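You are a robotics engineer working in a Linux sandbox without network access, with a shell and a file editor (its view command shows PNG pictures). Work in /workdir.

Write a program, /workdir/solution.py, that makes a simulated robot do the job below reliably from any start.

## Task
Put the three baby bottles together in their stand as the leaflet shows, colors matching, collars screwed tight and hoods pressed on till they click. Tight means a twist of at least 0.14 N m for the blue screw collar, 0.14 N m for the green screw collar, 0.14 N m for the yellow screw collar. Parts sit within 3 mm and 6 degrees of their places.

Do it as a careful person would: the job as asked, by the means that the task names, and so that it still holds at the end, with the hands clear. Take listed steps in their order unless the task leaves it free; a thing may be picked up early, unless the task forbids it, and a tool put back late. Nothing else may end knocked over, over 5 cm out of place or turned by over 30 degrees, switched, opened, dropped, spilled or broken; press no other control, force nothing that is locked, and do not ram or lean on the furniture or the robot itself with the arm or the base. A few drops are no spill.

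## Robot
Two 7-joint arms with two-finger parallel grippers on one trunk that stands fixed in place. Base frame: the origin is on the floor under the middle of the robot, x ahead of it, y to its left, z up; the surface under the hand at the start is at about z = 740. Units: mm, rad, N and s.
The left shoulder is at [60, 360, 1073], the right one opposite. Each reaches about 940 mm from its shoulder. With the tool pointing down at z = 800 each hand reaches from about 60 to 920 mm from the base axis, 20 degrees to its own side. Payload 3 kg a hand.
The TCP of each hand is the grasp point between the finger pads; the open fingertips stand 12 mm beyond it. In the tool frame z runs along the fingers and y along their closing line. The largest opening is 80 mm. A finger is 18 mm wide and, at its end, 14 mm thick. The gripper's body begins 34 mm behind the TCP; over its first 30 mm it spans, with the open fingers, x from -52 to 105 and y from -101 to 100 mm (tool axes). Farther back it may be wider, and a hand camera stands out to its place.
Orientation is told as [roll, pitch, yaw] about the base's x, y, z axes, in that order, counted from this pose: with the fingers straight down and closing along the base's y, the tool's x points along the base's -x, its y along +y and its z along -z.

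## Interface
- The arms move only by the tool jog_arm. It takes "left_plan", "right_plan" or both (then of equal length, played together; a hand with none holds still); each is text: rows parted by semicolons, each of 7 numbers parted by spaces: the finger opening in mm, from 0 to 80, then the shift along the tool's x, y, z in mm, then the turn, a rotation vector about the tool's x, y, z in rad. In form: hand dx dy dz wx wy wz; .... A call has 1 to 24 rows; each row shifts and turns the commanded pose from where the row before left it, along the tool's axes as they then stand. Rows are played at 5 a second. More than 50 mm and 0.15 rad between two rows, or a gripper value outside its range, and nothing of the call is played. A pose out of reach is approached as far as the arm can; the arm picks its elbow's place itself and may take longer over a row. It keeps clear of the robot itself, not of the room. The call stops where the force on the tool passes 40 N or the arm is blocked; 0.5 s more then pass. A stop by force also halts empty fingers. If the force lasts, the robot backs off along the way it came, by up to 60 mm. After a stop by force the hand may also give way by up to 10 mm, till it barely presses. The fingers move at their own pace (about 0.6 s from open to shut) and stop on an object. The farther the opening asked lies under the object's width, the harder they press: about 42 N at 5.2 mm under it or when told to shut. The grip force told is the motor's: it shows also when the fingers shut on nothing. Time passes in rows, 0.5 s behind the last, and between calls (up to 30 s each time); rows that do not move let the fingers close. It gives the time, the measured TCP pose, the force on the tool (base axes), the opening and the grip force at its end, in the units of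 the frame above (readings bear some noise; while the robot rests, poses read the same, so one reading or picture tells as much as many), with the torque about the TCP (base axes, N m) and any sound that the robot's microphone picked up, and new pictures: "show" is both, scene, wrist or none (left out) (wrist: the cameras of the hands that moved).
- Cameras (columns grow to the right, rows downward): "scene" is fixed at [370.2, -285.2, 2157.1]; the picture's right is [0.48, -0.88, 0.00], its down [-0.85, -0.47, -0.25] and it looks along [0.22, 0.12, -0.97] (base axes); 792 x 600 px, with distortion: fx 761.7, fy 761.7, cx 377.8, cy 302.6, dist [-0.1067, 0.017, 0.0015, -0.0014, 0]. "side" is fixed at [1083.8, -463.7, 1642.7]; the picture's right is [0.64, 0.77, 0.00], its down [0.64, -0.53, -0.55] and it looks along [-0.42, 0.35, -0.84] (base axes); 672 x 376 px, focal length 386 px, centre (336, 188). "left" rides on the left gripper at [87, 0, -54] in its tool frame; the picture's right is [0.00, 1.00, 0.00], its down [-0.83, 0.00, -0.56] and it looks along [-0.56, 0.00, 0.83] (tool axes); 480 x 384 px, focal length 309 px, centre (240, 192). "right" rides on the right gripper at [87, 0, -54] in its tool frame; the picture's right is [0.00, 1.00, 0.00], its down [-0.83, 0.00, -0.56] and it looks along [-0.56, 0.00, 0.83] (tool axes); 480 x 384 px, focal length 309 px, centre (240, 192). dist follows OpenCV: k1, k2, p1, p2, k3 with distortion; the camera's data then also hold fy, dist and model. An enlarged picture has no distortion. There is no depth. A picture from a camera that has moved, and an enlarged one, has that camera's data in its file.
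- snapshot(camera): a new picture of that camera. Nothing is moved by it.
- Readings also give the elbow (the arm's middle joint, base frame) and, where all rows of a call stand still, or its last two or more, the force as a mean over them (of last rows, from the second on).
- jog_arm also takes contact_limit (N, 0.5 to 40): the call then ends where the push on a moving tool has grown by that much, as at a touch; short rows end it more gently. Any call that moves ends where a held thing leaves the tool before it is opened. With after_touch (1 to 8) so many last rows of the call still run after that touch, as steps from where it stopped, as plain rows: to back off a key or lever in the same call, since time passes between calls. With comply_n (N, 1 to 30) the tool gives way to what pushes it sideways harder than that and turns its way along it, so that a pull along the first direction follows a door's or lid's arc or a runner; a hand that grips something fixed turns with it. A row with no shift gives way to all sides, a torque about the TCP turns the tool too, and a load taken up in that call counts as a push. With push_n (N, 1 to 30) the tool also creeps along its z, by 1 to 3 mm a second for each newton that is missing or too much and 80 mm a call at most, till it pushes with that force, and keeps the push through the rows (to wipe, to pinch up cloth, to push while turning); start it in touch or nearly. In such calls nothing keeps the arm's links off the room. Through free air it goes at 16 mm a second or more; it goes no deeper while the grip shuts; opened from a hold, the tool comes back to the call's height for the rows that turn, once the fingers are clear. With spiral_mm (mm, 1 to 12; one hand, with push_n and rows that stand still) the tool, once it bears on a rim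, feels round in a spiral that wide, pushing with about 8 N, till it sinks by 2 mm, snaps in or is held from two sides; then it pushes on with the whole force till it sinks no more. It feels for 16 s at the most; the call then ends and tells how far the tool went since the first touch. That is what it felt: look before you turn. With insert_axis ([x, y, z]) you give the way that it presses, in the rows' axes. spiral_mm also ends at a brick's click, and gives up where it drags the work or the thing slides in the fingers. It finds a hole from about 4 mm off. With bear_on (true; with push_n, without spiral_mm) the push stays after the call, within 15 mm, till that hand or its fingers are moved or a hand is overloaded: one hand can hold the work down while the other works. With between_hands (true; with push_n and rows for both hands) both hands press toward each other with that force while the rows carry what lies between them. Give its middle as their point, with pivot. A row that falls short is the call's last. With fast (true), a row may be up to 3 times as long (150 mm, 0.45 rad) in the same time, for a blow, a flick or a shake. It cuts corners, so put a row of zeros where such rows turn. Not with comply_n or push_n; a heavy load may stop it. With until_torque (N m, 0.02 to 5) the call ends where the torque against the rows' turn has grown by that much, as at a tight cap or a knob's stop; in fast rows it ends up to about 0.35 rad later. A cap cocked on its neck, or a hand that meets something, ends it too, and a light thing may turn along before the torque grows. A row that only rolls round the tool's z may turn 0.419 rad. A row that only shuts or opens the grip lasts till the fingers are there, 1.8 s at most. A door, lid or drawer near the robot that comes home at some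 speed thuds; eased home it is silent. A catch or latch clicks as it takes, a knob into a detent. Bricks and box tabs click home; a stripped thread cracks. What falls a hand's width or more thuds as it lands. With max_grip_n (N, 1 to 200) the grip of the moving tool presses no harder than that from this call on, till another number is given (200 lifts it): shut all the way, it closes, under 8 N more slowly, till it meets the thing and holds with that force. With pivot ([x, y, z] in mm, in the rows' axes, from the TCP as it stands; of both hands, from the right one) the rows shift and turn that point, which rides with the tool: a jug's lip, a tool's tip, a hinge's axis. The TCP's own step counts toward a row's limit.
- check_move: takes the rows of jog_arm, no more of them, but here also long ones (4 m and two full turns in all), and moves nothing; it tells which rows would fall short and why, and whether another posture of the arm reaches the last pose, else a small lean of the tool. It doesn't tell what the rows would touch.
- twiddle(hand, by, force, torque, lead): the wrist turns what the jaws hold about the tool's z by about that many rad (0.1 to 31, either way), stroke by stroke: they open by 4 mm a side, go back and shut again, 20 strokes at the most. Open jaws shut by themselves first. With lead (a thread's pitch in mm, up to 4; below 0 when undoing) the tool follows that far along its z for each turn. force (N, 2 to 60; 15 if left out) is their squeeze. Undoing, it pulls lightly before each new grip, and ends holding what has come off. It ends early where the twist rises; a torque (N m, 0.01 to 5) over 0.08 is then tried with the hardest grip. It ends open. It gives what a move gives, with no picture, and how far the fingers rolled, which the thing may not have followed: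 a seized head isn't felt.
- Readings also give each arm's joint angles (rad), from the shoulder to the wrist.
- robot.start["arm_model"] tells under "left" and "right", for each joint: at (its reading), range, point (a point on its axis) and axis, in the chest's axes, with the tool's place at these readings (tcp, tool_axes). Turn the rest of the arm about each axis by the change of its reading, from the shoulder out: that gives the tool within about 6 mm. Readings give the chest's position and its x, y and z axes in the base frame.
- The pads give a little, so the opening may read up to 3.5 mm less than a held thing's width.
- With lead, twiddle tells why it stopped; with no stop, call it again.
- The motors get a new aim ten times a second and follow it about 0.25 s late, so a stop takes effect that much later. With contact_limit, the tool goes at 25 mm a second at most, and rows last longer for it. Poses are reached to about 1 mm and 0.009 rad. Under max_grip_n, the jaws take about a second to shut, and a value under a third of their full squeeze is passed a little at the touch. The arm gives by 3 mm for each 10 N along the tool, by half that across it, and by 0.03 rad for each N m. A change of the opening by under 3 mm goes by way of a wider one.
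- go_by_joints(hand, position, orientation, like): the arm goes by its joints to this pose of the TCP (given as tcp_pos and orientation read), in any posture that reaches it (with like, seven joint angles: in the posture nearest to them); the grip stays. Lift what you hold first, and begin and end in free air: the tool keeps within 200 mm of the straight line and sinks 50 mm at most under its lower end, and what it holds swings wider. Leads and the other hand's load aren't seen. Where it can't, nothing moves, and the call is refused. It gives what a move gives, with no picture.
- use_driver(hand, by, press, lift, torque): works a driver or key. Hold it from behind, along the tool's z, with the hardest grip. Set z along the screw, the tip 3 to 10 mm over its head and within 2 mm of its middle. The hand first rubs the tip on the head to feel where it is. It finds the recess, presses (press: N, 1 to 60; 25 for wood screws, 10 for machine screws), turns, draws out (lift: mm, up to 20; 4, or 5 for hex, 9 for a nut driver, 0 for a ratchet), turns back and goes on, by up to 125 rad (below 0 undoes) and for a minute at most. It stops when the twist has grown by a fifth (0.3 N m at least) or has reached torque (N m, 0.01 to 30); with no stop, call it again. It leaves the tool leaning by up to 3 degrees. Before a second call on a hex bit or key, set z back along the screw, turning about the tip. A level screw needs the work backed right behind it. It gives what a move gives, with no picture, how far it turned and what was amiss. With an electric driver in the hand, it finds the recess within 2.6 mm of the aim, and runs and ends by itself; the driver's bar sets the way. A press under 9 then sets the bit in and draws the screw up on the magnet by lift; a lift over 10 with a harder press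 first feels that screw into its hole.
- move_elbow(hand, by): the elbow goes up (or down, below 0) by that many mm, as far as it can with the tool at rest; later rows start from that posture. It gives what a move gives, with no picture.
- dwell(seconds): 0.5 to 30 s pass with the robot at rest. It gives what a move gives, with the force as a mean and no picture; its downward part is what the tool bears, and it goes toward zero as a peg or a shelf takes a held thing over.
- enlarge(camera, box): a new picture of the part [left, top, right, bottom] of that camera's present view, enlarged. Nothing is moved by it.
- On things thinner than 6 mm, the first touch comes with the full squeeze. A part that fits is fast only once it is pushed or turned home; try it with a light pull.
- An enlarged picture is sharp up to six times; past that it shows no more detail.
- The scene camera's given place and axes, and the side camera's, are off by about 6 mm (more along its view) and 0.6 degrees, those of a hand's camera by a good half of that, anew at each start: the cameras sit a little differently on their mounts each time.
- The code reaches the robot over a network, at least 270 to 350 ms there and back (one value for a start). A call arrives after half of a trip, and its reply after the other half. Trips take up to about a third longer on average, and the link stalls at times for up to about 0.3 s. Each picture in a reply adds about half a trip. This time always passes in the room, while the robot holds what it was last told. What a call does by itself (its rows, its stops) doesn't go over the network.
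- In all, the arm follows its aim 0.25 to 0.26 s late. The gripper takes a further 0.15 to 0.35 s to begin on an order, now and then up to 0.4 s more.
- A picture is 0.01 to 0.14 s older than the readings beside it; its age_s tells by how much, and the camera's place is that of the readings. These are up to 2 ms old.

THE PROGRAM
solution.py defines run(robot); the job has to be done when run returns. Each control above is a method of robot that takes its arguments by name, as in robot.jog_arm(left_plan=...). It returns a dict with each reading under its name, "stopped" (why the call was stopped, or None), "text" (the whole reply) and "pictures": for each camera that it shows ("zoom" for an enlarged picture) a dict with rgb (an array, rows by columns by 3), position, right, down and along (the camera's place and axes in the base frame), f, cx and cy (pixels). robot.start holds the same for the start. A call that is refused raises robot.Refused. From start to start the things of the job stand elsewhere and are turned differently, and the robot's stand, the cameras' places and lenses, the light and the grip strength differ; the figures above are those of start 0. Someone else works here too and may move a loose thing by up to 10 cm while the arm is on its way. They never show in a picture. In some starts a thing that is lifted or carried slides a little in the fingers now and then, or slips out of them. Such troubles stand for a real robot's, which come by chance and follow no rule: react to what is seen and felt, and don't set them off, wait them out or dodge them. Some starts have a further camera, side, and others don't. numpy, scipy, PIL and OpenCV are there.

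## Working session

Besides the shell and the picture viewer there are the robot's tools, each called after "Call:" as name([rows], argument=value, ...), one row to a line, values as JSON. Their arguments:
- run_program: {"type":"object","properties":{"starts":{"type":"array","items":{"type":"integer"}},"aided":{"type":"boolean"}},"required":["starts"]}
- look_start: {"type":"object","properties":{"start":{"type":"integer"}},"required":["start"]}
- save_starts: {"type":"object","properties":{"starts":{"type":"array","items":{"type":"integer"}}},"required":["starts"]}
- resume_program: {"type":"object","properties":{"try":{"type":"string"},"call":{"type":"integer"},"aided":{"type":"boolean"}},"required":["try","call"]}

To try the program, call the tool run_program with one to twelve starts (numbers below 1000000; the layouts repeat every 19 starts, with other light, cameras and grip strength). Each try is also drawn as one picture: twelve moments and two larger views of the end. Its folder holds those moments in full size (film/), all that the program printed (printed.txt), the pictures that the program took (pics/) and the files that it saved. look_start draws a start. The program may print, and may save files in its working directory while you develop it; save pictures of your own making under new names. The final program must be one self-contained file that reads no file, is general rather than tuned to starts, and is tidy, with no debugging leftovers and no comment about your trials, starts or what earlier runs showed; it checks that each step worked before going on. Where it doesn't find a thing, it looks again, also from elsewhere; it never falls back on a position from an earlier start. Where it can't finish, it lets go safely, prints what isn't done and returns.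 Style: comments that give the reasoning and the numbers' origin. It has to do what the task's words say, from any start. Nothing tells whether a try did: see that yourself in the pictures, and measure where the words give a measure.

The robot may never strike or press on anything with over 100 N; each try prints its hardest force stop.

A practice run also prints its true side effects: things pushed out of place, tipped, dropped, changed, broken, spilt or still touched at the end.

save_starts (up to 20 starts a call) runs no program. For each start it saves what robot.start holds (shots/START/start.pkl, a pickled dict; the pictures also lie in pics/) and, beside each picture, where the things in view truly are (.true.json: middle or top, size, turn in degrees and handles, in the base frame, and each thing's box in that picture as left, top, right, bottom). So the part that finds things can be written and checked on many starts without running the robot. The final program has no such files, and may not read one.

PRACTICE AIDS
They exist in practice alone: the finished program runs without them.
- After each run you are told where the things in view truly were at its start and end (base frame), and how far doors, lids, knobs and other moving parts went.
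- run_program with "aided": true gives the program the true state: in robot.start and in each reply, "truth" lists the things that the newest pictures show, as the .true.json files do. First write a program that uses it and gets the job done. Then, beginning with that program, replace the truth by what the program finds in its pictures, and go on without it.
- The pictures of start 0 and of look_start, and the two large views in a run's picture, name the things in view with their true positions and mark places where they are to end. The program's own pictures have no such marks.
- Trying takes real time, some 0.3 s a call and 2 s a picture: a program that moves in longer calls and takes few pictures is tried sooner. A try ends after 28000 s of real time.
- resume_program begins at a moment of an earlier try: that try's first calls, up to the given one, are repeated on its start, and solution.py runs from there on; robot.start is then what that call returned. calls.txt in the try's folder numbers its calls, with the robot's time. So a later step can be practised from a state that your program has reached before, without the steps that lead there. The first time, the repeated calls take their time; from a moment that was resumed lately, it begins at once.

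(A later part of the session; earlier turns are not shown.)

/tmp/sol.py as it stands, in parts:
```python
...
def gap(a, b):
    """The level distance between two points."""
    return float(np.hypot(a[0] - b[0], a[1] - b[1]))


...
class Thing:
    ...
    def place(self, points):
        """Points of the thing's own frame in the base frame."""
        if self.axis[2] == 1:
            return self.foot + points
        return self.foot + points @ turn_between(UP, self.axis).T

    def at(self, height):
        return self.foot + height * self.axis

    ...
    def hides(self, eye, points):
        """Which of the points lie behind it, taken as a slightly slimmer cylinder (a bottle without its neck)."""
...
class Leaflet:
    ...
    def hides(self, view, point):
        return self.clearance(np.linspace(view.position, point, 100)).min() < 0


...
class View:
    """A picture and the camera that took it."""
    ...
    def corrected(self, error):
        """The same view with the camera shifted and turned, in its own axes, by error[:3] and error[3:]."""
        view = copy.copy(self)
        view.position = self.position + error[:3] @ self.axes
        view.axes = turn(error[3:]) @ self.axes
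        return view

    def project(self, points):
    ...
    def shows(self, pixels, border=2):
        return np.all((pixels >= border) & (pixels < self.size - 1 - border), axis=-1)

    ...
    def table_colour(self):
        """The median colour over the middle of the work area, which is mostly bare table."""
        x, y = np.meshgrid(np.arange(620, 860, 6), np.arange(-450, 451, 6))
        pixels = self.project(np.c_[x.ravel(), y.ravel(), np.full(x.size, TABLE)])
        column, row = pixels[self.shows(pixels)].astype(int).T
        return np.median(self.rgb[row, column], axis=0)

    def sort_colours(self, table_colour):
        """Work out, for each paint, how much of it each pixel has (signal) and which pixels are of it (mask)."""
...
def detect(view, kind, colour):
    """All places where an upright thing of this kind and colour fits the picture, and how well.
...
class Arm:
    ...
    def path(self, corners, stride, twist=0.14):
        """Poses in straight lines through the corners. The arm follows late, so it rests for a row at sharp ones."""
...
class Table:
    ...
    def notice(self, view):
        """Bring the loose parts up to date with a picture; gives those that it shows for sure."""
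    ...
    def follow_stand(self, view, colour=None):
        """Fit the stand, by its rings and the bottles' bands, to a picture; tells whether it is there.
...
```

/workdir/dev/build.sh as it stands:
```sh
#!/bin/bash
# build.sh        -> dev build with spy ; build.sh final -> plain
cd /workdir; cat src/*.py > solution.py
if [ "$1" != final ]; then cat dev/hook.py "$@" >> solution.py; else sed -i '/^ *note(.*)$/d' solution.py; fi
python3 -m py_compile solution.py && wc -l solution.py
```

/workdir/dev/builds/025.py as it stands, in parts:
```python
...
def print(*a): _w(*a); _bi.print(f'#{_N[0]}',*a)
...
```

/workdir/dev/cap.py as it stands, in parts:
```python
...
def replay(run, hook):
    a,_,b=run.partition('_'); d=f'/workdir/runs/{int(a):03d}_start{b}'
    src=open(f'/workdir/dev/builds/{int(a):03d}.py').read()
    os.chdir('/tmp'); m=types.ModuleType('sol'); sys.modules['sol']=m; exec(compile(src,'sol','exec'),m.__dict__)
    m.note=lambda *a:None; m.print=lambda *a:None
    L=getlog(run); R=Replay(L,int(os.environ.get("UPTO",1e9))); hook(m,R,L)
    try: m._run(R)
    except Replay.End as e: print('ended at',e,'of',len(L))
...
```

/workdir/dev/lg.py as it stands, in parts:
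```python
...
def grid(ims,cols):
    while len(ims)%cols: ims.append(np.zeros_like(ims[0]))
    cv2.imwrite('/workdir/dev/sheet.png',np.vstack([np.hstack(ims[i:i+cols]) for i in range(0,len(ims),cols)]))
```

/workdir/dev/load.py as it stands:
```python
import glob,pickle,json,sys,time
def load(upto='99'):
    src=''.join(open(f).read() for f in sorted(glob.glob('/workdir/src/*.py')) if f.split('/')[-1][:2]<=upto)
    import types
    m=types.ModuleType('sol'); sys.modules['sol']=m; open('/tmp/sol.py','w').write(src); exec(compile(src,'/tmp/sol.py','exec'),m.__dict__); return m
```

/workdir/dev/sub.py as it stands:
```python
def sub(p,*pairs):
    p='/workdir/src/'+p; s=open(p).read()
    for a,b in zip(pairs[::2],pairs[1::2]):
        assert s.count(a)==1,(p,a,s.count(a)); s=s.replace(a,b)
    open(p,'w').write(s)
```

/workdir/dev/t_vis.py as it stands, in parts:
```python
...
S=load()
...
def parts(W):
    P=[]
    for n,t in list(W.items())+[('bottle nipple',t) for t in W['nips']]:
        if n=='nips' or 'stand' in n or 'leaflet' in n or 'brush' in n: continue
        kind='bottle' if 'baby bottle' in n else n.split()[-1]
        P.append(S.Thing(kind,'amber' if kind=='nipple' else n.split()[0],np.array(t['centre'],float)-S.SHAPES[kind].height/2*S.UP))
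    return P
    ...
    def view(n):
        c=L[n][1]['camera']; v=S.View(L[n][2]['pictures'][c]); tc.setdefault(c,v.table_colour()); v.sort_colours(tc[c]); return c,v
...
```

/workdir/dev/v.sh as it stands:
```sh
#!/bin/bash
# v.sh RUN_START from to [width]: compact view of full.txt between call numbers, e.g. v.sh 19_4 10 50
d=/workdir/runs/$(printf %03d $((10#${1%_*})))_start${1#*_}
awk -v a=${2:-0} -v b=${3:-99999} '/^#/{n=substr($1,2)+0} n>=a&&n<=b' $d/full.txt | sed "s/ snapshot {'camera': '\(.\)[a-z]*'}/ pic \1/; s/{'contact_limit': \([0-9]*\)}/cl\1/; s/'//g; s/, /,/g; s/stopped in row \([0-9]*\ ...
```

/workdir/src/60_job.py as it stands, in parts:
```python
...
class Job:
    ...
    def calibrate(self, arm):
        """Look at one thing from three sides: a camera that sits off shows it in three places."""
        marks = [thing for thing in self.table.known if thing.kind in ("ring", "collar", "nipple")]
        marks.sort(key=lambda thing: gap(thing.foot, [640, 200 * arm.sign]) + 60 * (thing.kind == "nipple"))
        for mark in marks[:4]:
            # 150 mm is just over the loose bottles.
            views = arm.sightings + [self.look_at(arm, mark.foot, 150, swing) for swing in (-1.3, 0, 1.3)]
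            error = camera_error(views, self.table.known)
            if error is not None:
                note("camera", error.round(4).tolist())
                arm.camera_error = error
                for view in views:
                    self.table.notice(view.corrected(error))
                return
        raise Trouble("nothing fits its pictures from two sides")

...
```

```bash
cd /workdir/dev; python3 - <<'E'
import sys; sys.path.insert(0,'/workdir/dev')
from sub import sub
sub('60_job.py','''                for view in views:
                    self.table.notice(view.corrected(error))
''','''                for view in views:
                    self.table.follow_stand(view.corrected(error))
                    self.table.notice(view.corrected(error))
''')
E
cat > t_shots.py <<'E'
from t_vis import *
S.note=lambda *a:None
for s in range(int(sys.argv[1]),int(sys.argv[2])):
    st=pickle.load(open(f'/workdir/shots/{s}/start.pkl','rb')); line=[]
    for c in('left','right'):
        T=json.load(open(f'/workdir/shots/{s}/pics/000_{c}.true.json')); T=T if isinstance(T,list) else T.get('things',T)
        v=S.View(st['pictures'][c]); tc=v.table_colour(); v.sort_colours(tc)
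        P=parts({**{t['name']:t for t in T if 'nipple' not in t['name']},'nips':[t for t in T if 'nipple' in t['name']]})
        sc=[]
        for p in P:
            px=v.project(p.at(p.shape.coloured_middle))
            if not v.shows(px,35) or px[1]>250: continue
            if any(o is not p and o.hides(v.position,p.place(np.vstack(p.shape.pieces))).mean()>0.05 for o in P): continue
            d=[score for t,score in S.detect(v,p.kind,p.colour) if S.gap(t.foot,p.foot)<25]
            sc.append((max(d,default=0),str(p)))
        bad=[f'{n} {x:.2f}' for x,n in sc if x<0.6]
        line.append(f"{c[0]} tc={tc.astype(int).tolist()} n={len(sc)} {bad or ''}")
    print(s,' | '.join(line),flush=True)
E
python3 t_shots.py 200 260
```

```text
200 l tc=[90, 91, 86] n=3  | r tc=[115, 114, 110] n=6 
201 l tc=[110, 104, 98] n=2  | r tc=[89, 84, 76] n=3 
202 l tc=[111, 110, 104] n=6  | r tc=[94, 96, 90] n=4 
203 l tc=[114, 115, 109] n=5  | r tc=[115, 117, 110] n=5 
204 l tc=[113, 114, 115] n=5  | r tc=[101, 105, 105] n=5 
205 l tc=[109, 107, 105] n=5 ['yellow collar 0.50', 'nipple 0.00'] | r tc=[110, 111, 109] n=5 ['green bottle 0.55', 'green collar 0.55']
206 l tc=[87, 99, 104] n=5  | r tc=[107, 109, 108] n=4 
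207 l tc=[115, 119, 127] n=3  | r tc=[117, 124, 124] n=3 ['blue collar 0.55', 'yellow collar 0.53']
208 l tc=[106, 106, 104] n=3  | r tc=[135, 142, 137] n=4 
209 l tc=[107, 113, 107] n=6  | r tc=[104, 102, 92] n=6 
210 l tc=[97, 97, 100] n=3  | r tc=[111, 116, 121] n=4 
211 l tc=[115, 112, 109] n=5  | r tc=[90, 93, 83] n=3 
212 l tc=[106, 109, 103] n=4  | r tc=[105, 103, 89] n=5 
213 l tc=[139, 134, 132] n=3  | r tc=[137, 133, 132] n=6 ['yellow collar 0.00']
214 l tc=[134, 134, 134] n=5  | r tc=[108, 107, 108] n=5 ['green bottle 0.57']
215 l tc=[135, 129, 122] n=4  | r tc=[101, 102, 99] n=4 
216 l tc=[113, 114, 109] n=4  | r tc=[116, 119, 118] n=0 
217 l tc=[123, 122, 122] n=7 ['yellow collar 0.59'] | r tc=[124, 119, 112] n=3 ['green bottle 0.60']
218 l tc=[105, 104, 100] n=4 ['blue bottle 0.58', 'green collar 0.48'] | r tc=[122, 126, 122] n=8 ['green collar 0.56']
219 l tc=[121, 130, 124] n=2  | r tc=[99, 105, 101] n=3 
220 l tc=[105, 107, 111] n=2  | r tc=[118, 120, 120] n=6 ['green collar 0.57', 'yellow collar 0.57']
221 l tc=[104, 105, 97] n=6  | r tc=[105, 108, 103] n=5 ['blue collar 0.59']
222 l tc=[98, 107, 110] n=5  | r tc=[89, 97, 98] n=7 ['blue collar 0.60', 'yellow collar 0.55']
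223 l tc=[102, 103, 97] n=4  | r tc=[95, 98, 90] n=2 
224 l tc=[137, 132, 124] n=5  | r tc=[120, 120, 111] n=5 
225 l tc=[102, 101, 92] n=5  | r tc=[90, 91, 85] n=5 ['green hood 0.48', 'yellow collar 0.57']
226 l tc=[117, 117, 118] n=4  | r tc=[120, 125, 120] n=4 ['yellow collar 0.53']
227 l tc=[131, 140, 154] n=3  | r tc=[112, 115, 121] n=5 
228 l tc=[119, 119, 117] n=4  | r tc=[131, 127, 123] n=4 
229 l tc=[109, 109, 109] n=3  | r tc=[129, 128, 121] n=5 ['green hood 0.00']
230 l tc=[118, 121, 118] n=5  | r tc=[127, 130, 121] n=6 ['blue collar 0.51', 'green hood 0.58', 'yellow collar 0.46']
231 l tc=[112, 113, 108] n=5  | r tc=[120, 118, 111] n=3 ['yellow collar 0.55']
232 l tc=[122, 116, 109] n=3 ['blue hood 0.00', 'green collar 0.59'] | r tc=[118, 109, 101] n=7 ['green bottle 0.00', 'yellow collar 0.59']
233 l tc=[152, 158, 167] n=5  | r tc=[151, 155, 160] n=6 
234 l tc=[114, 114, 114] n=3  | r tc=[127, 123, 118] n=6 ['yellow collar 0.00']
235 l tc=[110, 101, 91] n=4 ['green collar 0.59'] | r tc=[109, 103, 90] n=3 
236 l tc=[131, 123, 112] n=7  | r tc=[116, 116, 109] n=4 ['blue collar 0.59']
237 l tc=[130, 126, 116] n=4  | r tc=[109, 108, 97] n=8 
238 l tc=[96, 99, 97] n=4  | r tc=[97, 95, 89] n=7 
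239 l tc=[117, 126, 132] n=3  | r tc=[112, 118, 119] n=5 ['yellow collar 0.46']
240 l tc=[138, 120, 107] n=5  | r tc=[94, 95, 90] n=4 
241 l tc=[99, 99, 100] n=4  | r tc=[87, 93, 93] n=5 
242 l tc=[101, 102, 103] n=7 ['blue hood 0.60', 'yellow collar 0.58'] | r tc=[117, 120, 122] n=4 ['green bottle 0.53', 'blue collar 0.57', 'green hood 0.52']
243 l tc=[105, 104, 104] n=6 ['yellow collar 0.60'] | r tc=[100, 103, 104] n=3 
244 l tc=[115, 109, 101] n=4  | r tc=[115, 108, 100] n=4 ['green hood 0.57', 'yellow collar 0.53']
245 l tc=[112, 109, 106] n=6  | r tc=[119, 120, 116] n=4 ['blue collar 0.59', 'green collar 0.51']
246 l tc=[127, 103, 87] n=2  | r tc=[106, 104, 96] n=4 ['green hood 0.00']
247 l tc=[106, 111, 111] n=5  | r tc=[126, 131, 132] n=6 ['blue bottle 0.58']
248 l tc=[112, 114, 110] n=4  | r tc=[120, 114, 100] n=4 ['blue bottle 0.56']
249 l tc=[127, 129, 134] n=5  | r tc=[111, 112, 112] n=3 
250 l tc=[108, 110, 113] n=2  | r tc=[121, 125, 117] n=3 
251 l tc=[133, 133, 131] n=3  | r tc=[118, 121, 118] n=6 
252 l tc=[101, 104, 108] n=5  | r tc=[103, 105, 104] n=4 ['green bottle 0.54']
253 l tc=[128, 118, 117] n=4 ['blue hood 0.00'] | r tc=[102, 106, 110] n=4 ['yellow collar 0.00']
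254 l tc=[113, 114, 113] n=4  | r tc=[110, 109, 101] n=3 
255 l tc=[94, 99, 102] n=0  | r tc=[106, 108, 104] n=5 
256 l tc=[104, 103, 96] n=4  | r tc=[118, 116, 109] n=7 ['yellow collar 0.60']
257 l tc=[133, 136, 139] n=4  | r tc=[129, 129, 131] n=7 ['green hood 0.59']
258 l tc=[111, 110, 110] n=2  | r tc=[109, 111, 108] n=6 
259 l tc=[116, 111, 108] n=6  | r tc=[97, 103, 104] n=3 
```

```bash
cd /workdir/dev; cat > t_sh2.py <<'E'
from lg import *
S=load(); ims=[]
for a in sys.argv[1:]:
    s,c=a[:-1],{'l':'left','r':'right'}[a[-1]]
    st=pickle.load(open(f'/workdir/shots/{s}/start.pkl','rb')); v=S.View(st['pictures'][c]); v.sort_colours(v.table_colour())
    im=np.uint8(v.rgb[...,::-1]).copy()
    for k,col in {'blue':(255,255,0),'green':(0,255,0),'yellow':(0,255,255),'amber':(0,0,255)}.items():
        cs,_=cv2.findContours(np.uint8(v.mask[k]),cv2.RETR_LIST,cv2.CHAIN_APPROX_NONE); cv2.drawContours(im,cs,-1,col,1)
    cv2.putText(im,a,(5,15),0,.5,(0,255,255),1); ims.append(im)
grid(ims,4)
E
python3 t_sh2.py 205l 213r 229r 232l 232r 234r 246l 246r 253l 253r 233l 240l
```

```text
(no output)
```

View /workdir/dev/sheet.png

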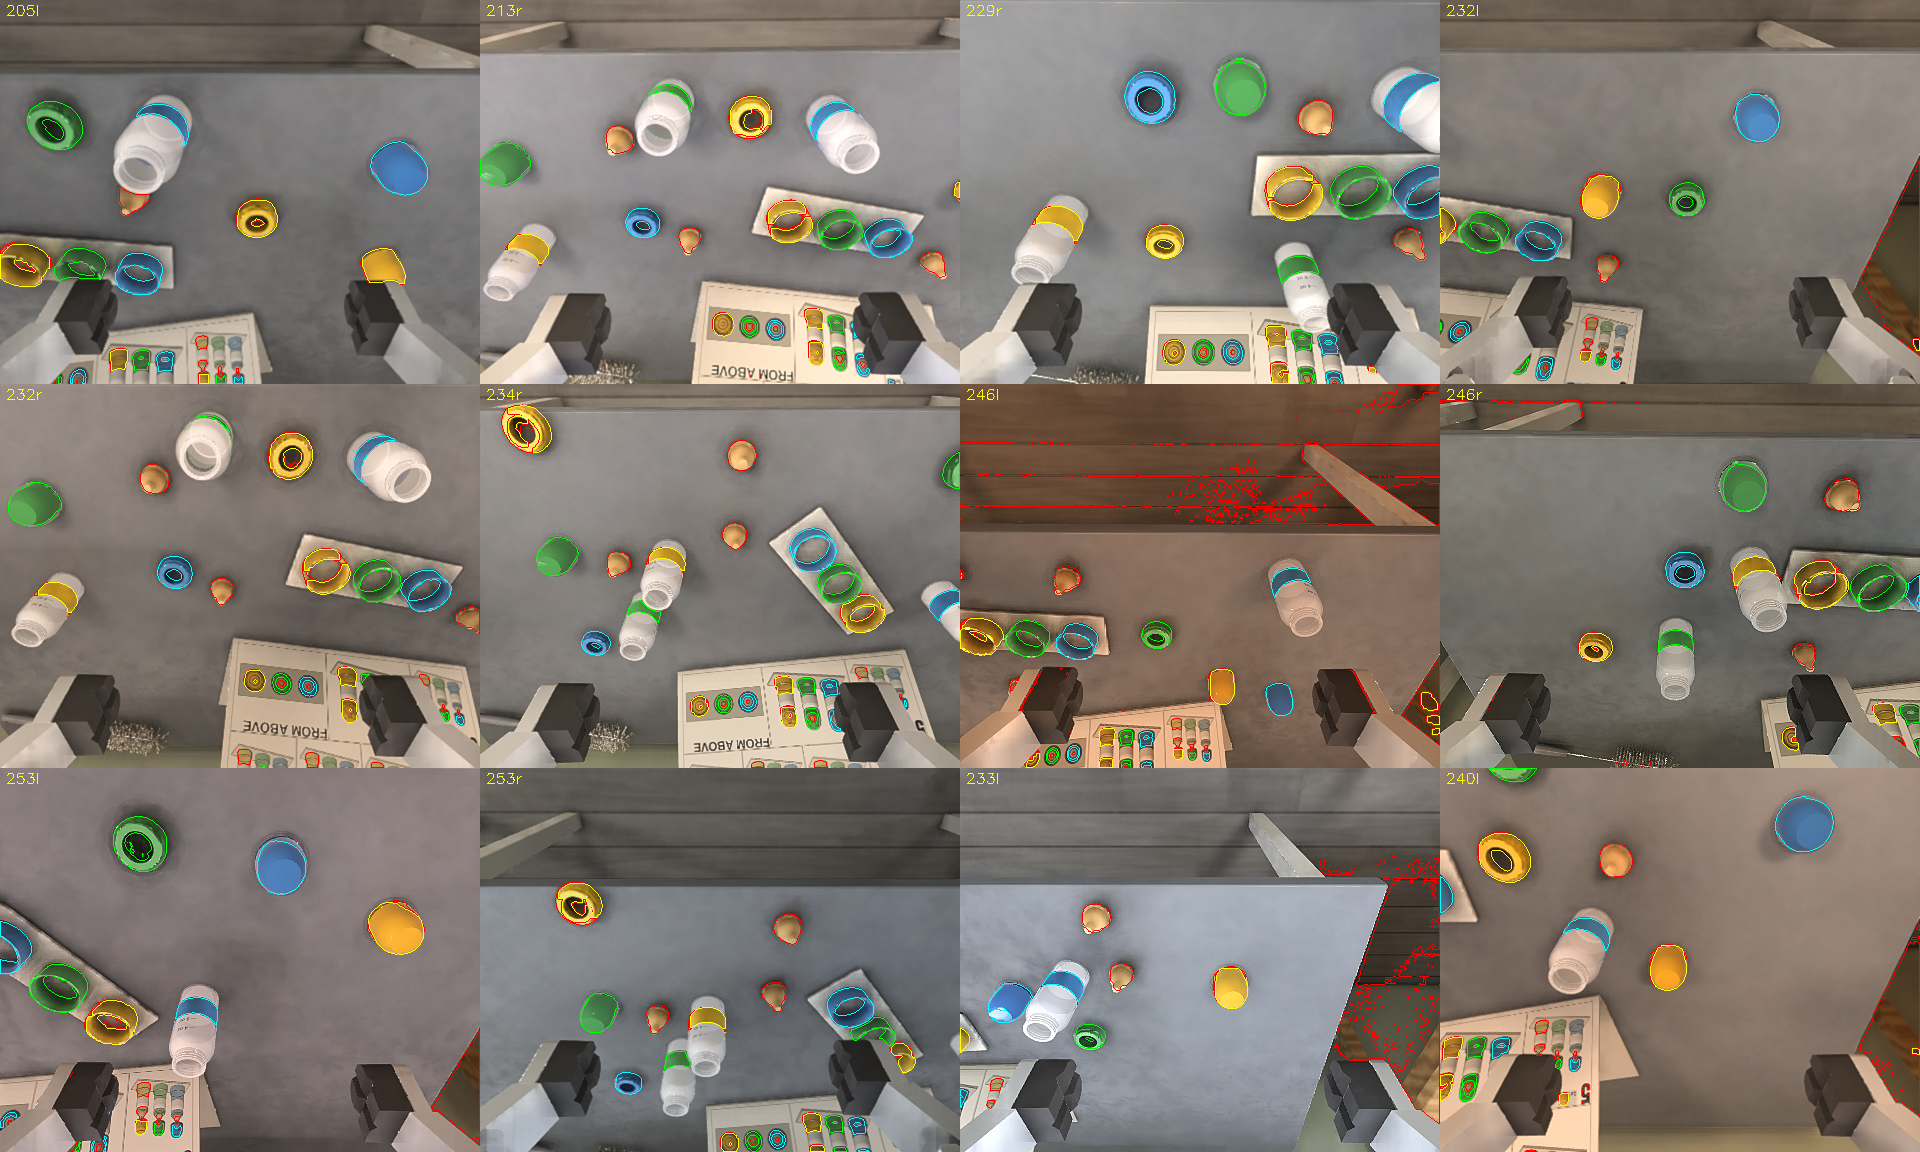

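```bash
cd /workdir; dev/build.sh; cp solution.py dev/builds/026.py
```

```text
2104 solution.py
```

Call:
run_program(starts=[105,107,108,109,110,111,112,113], aided=true)

```text
start 105: the program ran to its end; ended at 1086 s after 537 calls; force stops 0; side effects: none; picture: runs/029_start105/film.png
truly, at the start (base frame, mm): baby bottle stand middle [755.0, 138.0, 754.0], turned -93.0 degrees; blue baby bottle middle [793.0, 330.0, 794.0], turned -136.0 degrees; bottle nipple middle [623.0, -37.0, 761.0], turned -3.0 degrees; green baby bottle middle [602.0, -356.0, 794.0], turned -121.0 degrees; bottle nipple middle [679.0, -46.0, 761.0], turned 18.0 degrees; yellow baby bottle middle [682.0, -138.0, 794.0], turned 15.0 degrees; bottle nipple middle [553.0, 12.0, 761.0], turned 14.0 degrees; blue screw collar middle [789.0, -43.0, 748.0], turned 71.0 degrees; blue bottle hood middle [611.0, 153.0, 762.0], turned 11.0 degrees; green screw collar middle [645.0, 303.0, 748.0], turned -123.0 degrees; green bottle hood middle [695.0, -284.0, 762.0], turned 60.0 degrees; yellow screw collar middle [775.0, -133.0, 748.0], turned 73.0 degrees; yellow bottle hood middle [718.0, 420.0, 762.0], turned -22.0 degrees
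truly, at the end (base frame, mm): baby bottle stand middle [756.0, 139.0, 754.0], turned -95.0 degrees; blue baby bottle middle [763.0, 215.0, 800.0], turned -157.0 degrees; bottle nipple middle [756.0, 140.0, 869.0], turned 3.0 degrees; green baby bottle middle [756.0, 139.0, 800.0], turned -171.0 degrees; bottle nipple middle [750.0, 63.0, 869.0], turned 43.0 degrees; yellow baby bottle middle [750.0, 63.0, 800.0], turned -14.0 degrees; bottle nipple middle [763.0, 215.0, 869.0], turned 29.0 degrees; blue screw collar middle [763.0, 215.0, 852.0], turned 33.0 degrees; blue bottle hood middle [763.0, 215.0, 877.0], turned -6.0 degrees; green screw collar middle [756.0, 139.0, 852.0], turned -148.0 degrees; green bottle hood middle [756.0, 139.0, 877.0], turned 74.0 degrees; yellow screw collar middle [750.0, 63.0, 852.0], turned 66.0 degrees; yellow bottle hood middle [750.0, 63.0, 877.0], turned -68.0 degrees
#256 EVENT [645, 303, 748, 0] -> green collar [712, 303, 748] t0
#257 While trying to put the collar on the green bottle: the green collar was not where it had been.
#537 All three bottles are put together.
#537 cpu 59 wall 1537

start 107: the program ran to its end; ended at 1149 s after 555 calls; force stops 0; side effects: none; picture: runs/029_start107/film.png
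truly, at the start (base frame, mm): baby bottle stand middle [700.0, -180.0, 754.0], turned -90.0 degrees; blue baby bottle middle [749.0, 76.0, 794.0], turned 135.0 degrees; bottle nipple middle [612.0, -344.0, 761.0], turned -73.0 degrees; green baby bottle middle [803.0, -208.0, 794.0], turned -140.0 degrees; bottle nipple middle [800.0, -280.0, 761.0], turned -110.0 degrees; yellow baby bottle middle [589.0, -188.0, 794.0], turned -18.0 degrees; bottle nipple middle [669.0, 114.0, 761.0], turned -151.0 degrees; blue screw collar middle [720.0, -406.0, 748.0], turned -90.0 degrees; blue bottle hood middle [633.0, 301.0, 762.0], turned 148.0 degrees; green screw collar middle [572.0, 30.0, 748.0], turned -21.0 degrees; green bottle hood middle [733.0, -673.0, 762.0], turned 125.0 degrees; yellow screw collar middle [666.0, -4.0, 748.0], turned -172.0 degrees; yellow bottle hood middle [802.0, 165.0, 762.0], turned 119.0 degrees
truly, at the end (base frame, mm): baby bottle stand middle [700.0, -181.0, 754.0], turned -91.0 degrees; blue baby bottle middle [701.0, -105.0, 800.0], turned 117.0 degrees; bottle nipple middle [702.0, -105.0, 869.0], turned -63.0 degrees; green baby bottle middle [700.0, -182.0, 800.0], turned -109.0 degrees; bottle nipple middle [699.0, -257.0, 869.0], turned -144.0 degrees; yellow baby bottle middle [699.0, -257.0, 800.0], turned 2.0 degrees; bottle nipple middle [700.0, -181.0, 869.0], turned 178.0 degrees; blue screw collar middle [701.0, -105.0, 852.0], turned -41.0 degrees; blue bottle hood middle [701.0, -105.0, 877.0], turned 130.0 degrees; green screw collar middle [700.0, -182.0, 852.0], turned -30.0 degrees; green bottle hood middle [700.0, -182.0, 877.0], turned -170.0 degrees; yellow screw collar middle [699.0, -257.0, 852.0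], turned 167.0 degrees; yellow bottle hood middle [699.0, -257.0, 877.0], turned 120.0 degrees
#243 EVENT [572, 30, 748, 0] -> green collar [617, 107, 748] t0
#246 While trying to put the collar on the green bottle: the fingers shut to 0.1 mm on the green collar.
#263 While trying to put the collar on the green bottle: the green collar was not where it had been.
#555 All three bottles are put together.
#555 cpu 63 wall 1607

start 108: the program ran to its end; ended at 969 s after 454 calls; force stops 0; side effects: none; picture: runs/029_start108/film.png
truly, at the start (base frame, mm): baby bottle stand middle [703.0, 18.0, 754.0], turned -90.0 degrees; blue baby bottle middle [597.0, 264.0, 794.0], turned -10.0 degrees; bottle nipple middle [699.0, 262.0, 761.0], turned -39.0 degrees; green baby bottle middle [763.0, -196.0, 794.0], turned 87.0 degrees; bottle nipple middle [647.0, -240.0, 761.0], turned -83.0 degrees; yellow baby bottle middle [785.0, -303.0, 794.0], turned 6.0 degrees; bottle nipple middle [788.0, 83.0, 761.0], turned -93.0 degrees; blue screw collar middle [633.0, -162.0, 748.0], turned 129.0 degrees; blue bottle hood middle [579.0, 376.0, 762.0], turned 118.0 degrees; green screw collar middle [576.0, 55.0, 748.0], turned 15.0 degrees; green bottle hood middle [683.0, -342.0, 762.0], turned -9.0 degrees; yellow screw collar middle [569.0, -288.0, 748.0], turned 99.0 degrees; yellow bottle hood middle [779.0, 226.0, 762.0], turned -123.0 degrees
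truly, at the end (base frame, mm): baby bottle stand middle [705.0, 17.0, 754.0], turned -90.0 degrees; blue baby bottle middle [707.0, 93.0, 800.0], turned -32.0 degrees; bottle nipple middle [706.0, 16.0, 869.0], turned -69.0 degrees; green baby bottle middle [706.0, 17.0, 800.0], turned 85.0 degrees; bottle nipple middle [706.0, -60.0, 869.0], turned -46.0 degrees; yellow baby bottle middle [705.0, -59.0, 800.0], turned 44.0 degrees; bottle nipple middle [706.0, 92.0, 869.0], turned -134.0 degrees; blue screw collar middle [707.0, 93.0, 852.0], turned 138.0 degrees; blue bottle hood middle [707.0, 93.0, 877.0], turned 86.0 degrees; green screw collar middle [706.0, 17.0, 852.0], turned -12.0 degrees; green bottle hood middle [706.0, 17.0, 877.0], turned 28.0 degrees; yellow screw collar middle [705.0, -59.0, 852.0], turned 124.0 degrees; yellow bottle hood middle [705.0, -59.0, 877.0], turned -153.0 degrees
#454 All three bottles are put together.
#454 cpu 58 wall 1384

start 109: the program ran to its end; ended at 1125 s after 520 calls; force stops 0; side effects: none; picture: runs/029_start109/film.png
truly, at the start (base frame, mm): baby bottle stand middle [733.0, -69.0, 754.0], turned -92.0 degrees; blue baby bottle middle [632.0, 40.0, 794.0], turned 32.0 degrees; bottle nipple middle [747.0, 238.0, 761.0], turned -173.0 degrees; green baby bottle middle [727.0, -271.0, 794.0], turned 63.0 degrees; bottle nipple middle [803.0, -454.0, 761.0], turned -166.0 degrees; yellow baby bottle middle [841.0, -23.0, 794.0], turned -140.0 degrees; bottle nipple middle [636.0, -163.0, 761.0], turned 141.0 degrees; blue screw collar middle [759.0, -361.0, 748.0], turned -179.0 degrees; blue bottle hood middle [619.0, 199.0, 762.0], turned 88.0 degrees; green screw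 collar middle [690.0, 312.0, 748.0], turned -2.0 degrees; green bottle hood middle [669.0, -469.0, 762.0], turned 4.0 degrees; yellow screw collar middle [853.0, -116.0, 748.0], turned -165.0 degrees; yellow bottle hood middle [815.0, 141.0, 762.0], turned 76.0 degrees
truly, at the end (base frame, mm): baby bottle stand middle [736.0, -70.0, 754.0], turned -92.0 degrees; blue baby bottle middle [739.0, 6.0, 800.0], turned 51.0 degrees; bottle nipple middle [738.0, 5.0, 869.0], turned 166.0 degrees; green baby bottle middle [736.0, -70.0, 800.0], turned 100.0 degrees; bottle nipple middle [734.0, -146.0, 869.0], turned -150.0 degrees; yellow baby bottle middle [733.0, -146.0, 800.0], turned -171.0 degrees; bottle nipple middle [737.0, -70.0, 869.0], turned 161.0 degrees; blue screw collar middle [739.0, 6.0, 852.0], turned -140.0 degrees; blue bottle hood middle [739.0, 6.0, 877.0], turned 59.0 degrees; green screw collar middle [736.0, -70.0, 852.0], turned -17.0 degrees; green bottle hood middle [736.0, -70.0, 877.0], turned 55.0 degrees; yellow screw collar middle [733.0, -146.0, 852.0], turned 102.0 degrees; yellow bottle hood middle [733.0, -146.0, 877.0], turned 43.0 degrees
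#520 All three bottles are put together.
#520 cpu 58 wall 1629

start 110: the program ran to its end; ended at 1061 s after 502 calls; force stops 0; side effects: none; picture: runs/029_start110/film.png
truly, at the start (base frame, mm): baby bottle stand middle [756.0, -77.0, 754.0], turned -96.0 degrees; blue baby bottle middle [553.0, 61.0, 794.0], turned -10.0 degrees; bottle nipple middle [640.0, 13.0, 761.0], turned 135.0 degrees; green baby bottle middle [644.0, -386.0, 794.0], turned -53.0 degrees; bottle nipple middle [551.0, -424.0, 761.0], turned 67.0 degrees; yellow baby bottle middle [604.0, -498.0, 794.0], turned -9.0 degrees; bottle nipple middle [796.0, -265.0, 761.0], turned -98.0 degrees; blue screw collar middle [742.0, -409.0, 748.0], turned 105.0 degrees; blue bottle hood middle [602.0, 300.0, 762.0], turned -77.0 degrees; green screw collar middle [559.0, -51.0, 748.0], turned -26.0 degrees; green bottle hood middle [729.0, -280.0, 762.0], turned 80.0 degrees; yellow screw collar middle [677.0, 153.0, 748.0], turned 85.0 degrees; yellow bottle hood middle [756.0, 324.0, 762.0], turned -76.0 degrees
truly, at the end (base frame, mm): baby bottle stand middle [759.0, -77.0, 754.0], turned -96.0 degrees; blue baby bottle middle [766.0, -1.0, 800.0], turned -47.0 degrees; bottle nipple middle [759.0, -75.0, 869.0], turned 130.0 degrees; green baby bottle middle [759.0, -76.0, 800.0], turned 5.0 degrees; bottle nipple middle [752.0, -151.0, 869.0], turned 89.0 degrees; yellow baby bottle middle [752.0, -152.0, 800.0], turned -9.0 degrees; bottle nipple middle [767.0, -1.0, 869.0], turned -54.0 degrees; blue screw collar middle [766.0, -1.0, 852.0], turned 172.0 degrees; blue bottle hood middle [766.0, -1.0, 877.0], turned -115.0 degrees; green screw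 collar middle [759.0, -76.0, 852.0], turned -7.0 degrees; green bottle hood middle [759.0, -76.0, 877.0], turned 96.0 degrees; yellow screw collar middle [752.0, -152.0, 852.0], turned 82.0 degrees; yellow bottle hood middle [752.0, -152.0, 877.0], turned -110.0 degrees
#139 While trying to put the nipple on the blue bottle: the right arm fell short of its goal.
#502 All three bottles are put together.
#502 cpu 53 wall 1524

start 111: the program ran to its end; ended at 1163 s after 556 calls; force stops 0; side effects: none; picture: runs/029_start111/film.png
truly, at the start (base frame, mm): baby bottle stand middle [707.0, -30.0, 754.0], turned -95.0 degrees; blue baby bottle middle [742.0, 219.0, 794.0], turned 170.0 degrees; bottle nipple middle [560.0, 88.0, 761.0], turned -93.0 degrees; green baby bottle middle [627.0, -446.0, 794.0], turned 6.0 degrees; bottle nipple middle [691.0, -306.0, 761.0], turned 170.0 degrees; yellow baby bottle middle [796.0, -380.0, 794.0], turned 40.0 degrees; bottle nipple middle [679.0, 311.0, 761.0], turned 78.0 degrees; blue screw collar middle [711.0, -395.0, 748.0], turned -102.0 degrees; blue bottle hood middle [715.0, 474.0, 762.0], turned -72.0 degrees; green screw collar middle [628.0, 230.0, 748.0], turned 91.0 degrees; green bottle hood middle [583.0, -89.0, 762.0], turned 89.0 degrees; yellow screw collar middle [581.0, -9.0, 748.0], turned 64.0 degrees; yellow bottle hood middle [834.0, 273.0, 762.0], turned 172.0 degrees
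truly, at the end (base frame, mm): baby bottle stand middle [709.0, -29.0, 754.0], turned -95.0 degrees; blue baby bottle middle [716.0, 47.0, 800.0], turned 152.0 degrees; bottle nipple middle [717.0, 47.0, 869.0], turned -97.0 degrees; green baby bottle middle [709.0, -28.0, 800.0], turned 52.0 degrees; bottle nipple middle [703.0, -105.0, 869.0], turned 122.0 degrees; yellow baby bottle middle [703.0, -105.0, 800.0], turned 81.0 degrees; bottle nipple middle [709.0, -28.0, 869.0], turned 43.0 degrees; blue screw collar middle [716.0, 47.0, 852.0], turned -70.0 degrees; blue bottle hood middle [716.0, 47.0, 877.0], turned -112.0 degrees; green screw collar middle [709.0, -28.0, 852.0], turned 39.0 degrees; green bottle hood middle [709.0, -28.0, 877.0], turned 98.0 degrees; yellow screw collar middle [703.0, -105.0, 852.0], turned -17.0 degrees; yellow bottle hood middle [703.0, -105.0, 877.0], turned 130.0 degrees
#127 EVENT [690, -306, 777, 1] -> nipple [726, -246, 752] t109
#127 While trying to put the nipple on the yellow bottle: the nipple slipped in the right hand.
#147 EVENT [728, -242, 766, 109] -> nipple [646, -305, 752] t109
#147 While trying to stand up the nipple: the nipple slipped in the right hand.
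#556 All three bottles are put together.
#556 cpu 61 wall 1593

start 112: the program ran to its end; ended at 1034 s after 512 calls; force stops 0; side effects: none; picture: runs/029_start112/film.png
truly, at the start (base frame, mm): baby bottle stand middle [700.0, 20.0, 754.0], turned -90.0 degrees; blue baby bottle middle [791.0, 47.0, 794.0], turned -22.0 degrees; bottle nipple middle [577.0, 316.0, 761.0], turned 170.0 degrees; green baby bottle middle [796.0, -36.0, 794.0], turned -138.0 degrees; bottle nipple middle [730.0, -144.0, 761.0], turned -169.0 degrees; yellow baby bottle middle [792.0, -241.0, 794.0], turned -127.0 degrees; bottle nipple middle [820.0, 244.0, 761.0], turned -97.0 degrees; blue screw collar middle [647.0, -206.0, 748.0], turned 55.0 degrees; blue bottle hood middle [650.0, 437.0, 762.0], turned 97.0 degrees; green screw collar middle [593.0, 77.0, 748.0], turned 38.0 degrees; green bottle hood middle [679.0, -351.0, 762.0], turned -161.0 degrees; yellow screw collar middle [601.0, -127.0, 748.0], turned -107.0 degrees; yellow bottle hood middle [656.0, 186.0, 762.0], turned 155.0 degrees
truly, at the end (base frame, mm): baby bottle stand middle [703.0, 22.0, 754.0], turned -90.0 degrees; blue baby bottle middle [703.0, 98.0, 800.0], turned -15.0 degrees; bottle nipple middle [703.0, 98.0, 869.0], turned 142.0 degrees; green baby bottle middle [704.0, 22.0, 800.0], turned -109.0 degrees; bottle nipple middle [704.0, -54.0, 869.0], turned 134.0 degrees; yellow baby bottle middle [703.0, -54.0, 800.0], turned -94.0 degrees; bottle nipple middle [704.0, 22.0, 869.0], turned -113.0 degrees; blue screw collar middle [703.0, 98.0, 852.0], turned 76.0 degrees; blue bottle hood middle [703.0, 98.0, 877.0], turned 59.0 degrees; green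 screw collar middle [704.0, 22.0, 852.0], turned 62.0 degrees; green bottle hood middle [704.0, 22.0, 877.0], turned -128.0 degrees; yellow screw collar middle [703.0, -54.0, 852.0], turned -98.0 degrees; yellow bottle hood middle [703.0, -54.0, 877.0], turned 137.0 degrees
#68 EVENT [786, -99, 808, 0] -> green bottle [782, -94, 794] t0
#68 While trying to put the green bottle in its ring: the green bottle slipped in the right hand.
#450 EVENT [679, -351, 762, 0] -> green hood [707, -287, 762] t0
#451 While trying to put the hood on the green bottle: the green hood was not where it had been.
#512 All three bottles are put together.
#512 cpu 66 wall 1482

start 113: the program ran to its end; ended at 1176 s after 553 calls; force stops 0; side effects: none; picture: runs/029_start113/film.png
truly, at the start (base frame, mm): baby bottle stand middle [737.0, -6.0, 754.0], turned -93.0 degrees; blue baby bottle middle [620.0, 381.0, 794.0], turned -123.0 degrees; bottle nipple middle [617.0, -84.0, 761.0], turned -163.0 degrees; green baby bottle middle [826.0, -265.0, 794.0], turned 117.0 degrees; bottle nipple middle [867.0, -68.0, 761.0], turned 167.0 degrees; yellow baby bottle middle [709.0, -172.0, 794.0], turned -10.0 degrees; bottle nipple middle [626.0, 78.0, 761.0], turned -162.0 degrees; blue screw collar middle [717.0, -254.0, 748.0], turned 2.0 degrees; blue bottle hood middle [887.0, 409.0, 762.0], turned 136.0 degrees; green screw collar middle [737.0, 194.0, 748.0], turned 104.0 degrees; green bottle hood middle [607.0, -194.0, 762.0], turned -130.0 degrees; yellow screw collar middle [860.0, -389.0, 748.0], turned 31.0 degrees; yellow bottle hood middle [851.0, 301.0, 762.0], turned 19.0 degrees
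truly, at the end (base frame, mm): baby bottle stand middle [739.0, -6.0, 754.0], turned -94.0 degrees; blue baby bottle middle [745.0, 70.0, 800.0], turned -152.0 degrees; bottle nipple middle [734.0, -81.0, 869.0], turned -162.0 degrees; green baby bottle middle [739.0, -7.0, 800.0], turned 154.0 degrees; bottle nipple middle [745.0, 70.0, 869.0], turned 127.0 degrees; yellow baby bottle middle [734.0, -82.0, 800.0], turned 25.0 degrees; bottle nipple middle [740.0, -6.0, 869.0], turned -174.0 degrees; blue screw collar middle [745.0, 70.0, 852.0], turned -50.0 degrees; blue bottle hood middle [745.0, 70.0, 877.0], turned 119.0 degrees; green screw collar middle [739.0, -7.0, 852.0], turned 69.0 degrees; green bottle hood middle [739.0, -7.0, 877.0], turned -126.0 degrees; yellow screw collar middle [734.0, -82.0, 852.0], turned 82.0 degrees; yellow bottle hood middle [734.0, -82.0, 877.0], turned 27.0 degrees
#72 EVENT [824, -265, 794, 0] -> green bottle [790, -171, 794] t0
#72 While trying to put the green bottle in its ring: the green bottle slipped in the right hand.
#553 All three bottles are put together.
#553 cpu 64 wall 1645
```

```bash
cd /workdir; wc -l src/*; cat dev/build.sh; dev/v.sh 29_110 130 145 260
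```

```text
    63 src/00_head.py
   132 src/10_things.py
   399 src/20_vision.py
   230 src/30_arm.py
   265 src/40_plan.py
   275 src/50_table.py
   687 src/60_job.py
  2051 total
#!/bin/bash
# build.sh        -> dev build with spy ; build.sh final -> plain
cd /workdir; cat src/*.py > solution.py
if [ "$1" != final ]; then cat dev/hook.py "$@" >> solution.py; else sed -i '/^ *note(.*)$/d' solution.py; fi
python3 -m py_compile solution.py && wc -l solution.py
#130 move/go r n=24 p=[760.2,-5.3,907.0] o=[0.009,0.004,0.504] F=[-1.1,-0.1,-0.2] Tz=-0.03 w=25.5 | nipple [760,-6,907] t1
#131 move/go r n=1 p=[760.1,-5.5,907.1] o=[0.009,0.004,0.504] F=[-0.5,-0.1,0.3] Tz=-0.02 w=25.5
#132 pic r
 stand {blue: np.float64(0.88),green: np.float64(1.01),yellow: np.float64(0.83)} [0.6 0.2] 0.001
 grip [4.24,-0.8,-1.75,0.0,-0.12] [0.62]
 grip [-0.6] [0.39]
 inspect blue bottle [0.81 1.5 0. 0. 0. 0. 0. ] [0.79] 1.7
#133 move/lower r n=3 p=[762.2,-3.2,907.1] o=[0.007,0.08,0.505] F=[-0.3,-1.7,-0.1] Tz=0.01 w=25.5 | nipple [762,-3,907] t5
#134 feel/approach r n=4 cl4 p=[764.0,-1.9,887.4] o=[0.007,0.078,0.505] F=[-0.1,-0.2,-0.7] Tz=0.01 w=25.5 | nipple [764,-2,887] t4
#135 feel/approach r n=3 cl4 p=[763.9,-1.0,881.8] o=[0.007,0.078,0.505] F=[0.8,-0.3,-0.1] Tz=-0.02 w=25.5 | nipple [764,-1,882] t4
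#136 feel/approach r n=6 cl4 p=[764.6,-2.1,871.6] o=[0.007,0.08,0.505] F=[0.3,-0.5,-0.1] Tz=0.03 w=25.5 | nipple [764,-2,871] t5
#137 feel/lower r n=8 cl3 p=[764.9,-1.7,870.6] o=[0.007,0.077,0.504] F=[0.3,0.2,1.4] Tz=0.05 w=25.5 STOP r4 force
 short 2.5 [0.3 0.2 1.4]
#138 grip/release r n=1 {g: 200} p=[764.9,-1.7,870.5] o=[0.007,0.079,0.504] F=[0.5,-1.0,1.0] Tz=0.01 w=39.4 | nipple [764,-2,869] t0
#139 move/let_go r n=6 p=[763.5,-2.6,905.5] o=[0.007,0.079,0.504] F=[0.4,0.9,0.2] Tz=0.01 w=39.4 [right hand out of reach,approached as far as the arm can: row 3 (row 3: the arm is stretched; short by 17.0 mm and 0.0 rad)]
While trying to put the nipple on the blue bottle: the right arm fell short of its goal.

#140 move/recover l n=2 p=[418.8,518.2,1029.5] o=[0.002,-0.001,0.0] F=[0.2,0.1,-0.8] Tz=0.02 w=62.5
#141 move/recover r n=4 p=[761.8,-3.0,930.9] o=[0.007,0.079,0.504] F=[0.1,-0.9,0.8] Tz=-0.01 w=39.4
 CHORE check the yellow bottle
#142 move/go r n=8 p=[749.4,-154.8,941.7] o=[0.002,0.003,0.33] F=[-0.5,1.2,0.5] Tz=-0.03 w=40.6
#143 pic r
 stand {blue: np.float64(1.15),green: np.float64(1.28),yellow: np.float64(0.94)} [-0.7 0.2] -0.002
 inspect nipple [-0.02 -0.02 -0.08 -0.16 -0.64 -0. -0. ] [0.6 1. ] 1.0
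#144 move/go r n=10 p=[748.2,-155.1,941.9] o=[0.0,0.002,-0.722] F=[-0.3,-0.7,-0.4] Tz=-0.01 w=40.6
#145 pic r
 stand {blue: np.float64(0.96),green: np.float64(1.14),yellow: np.float64(1.06)} [-0.7 -0.1] 0.002
 inspect nipple [-0.45 -1.08 -0.41 -0.08 -0.11 0. 0. ] [0.75 1. ] 1.5
 CHORE check the green bottle
```

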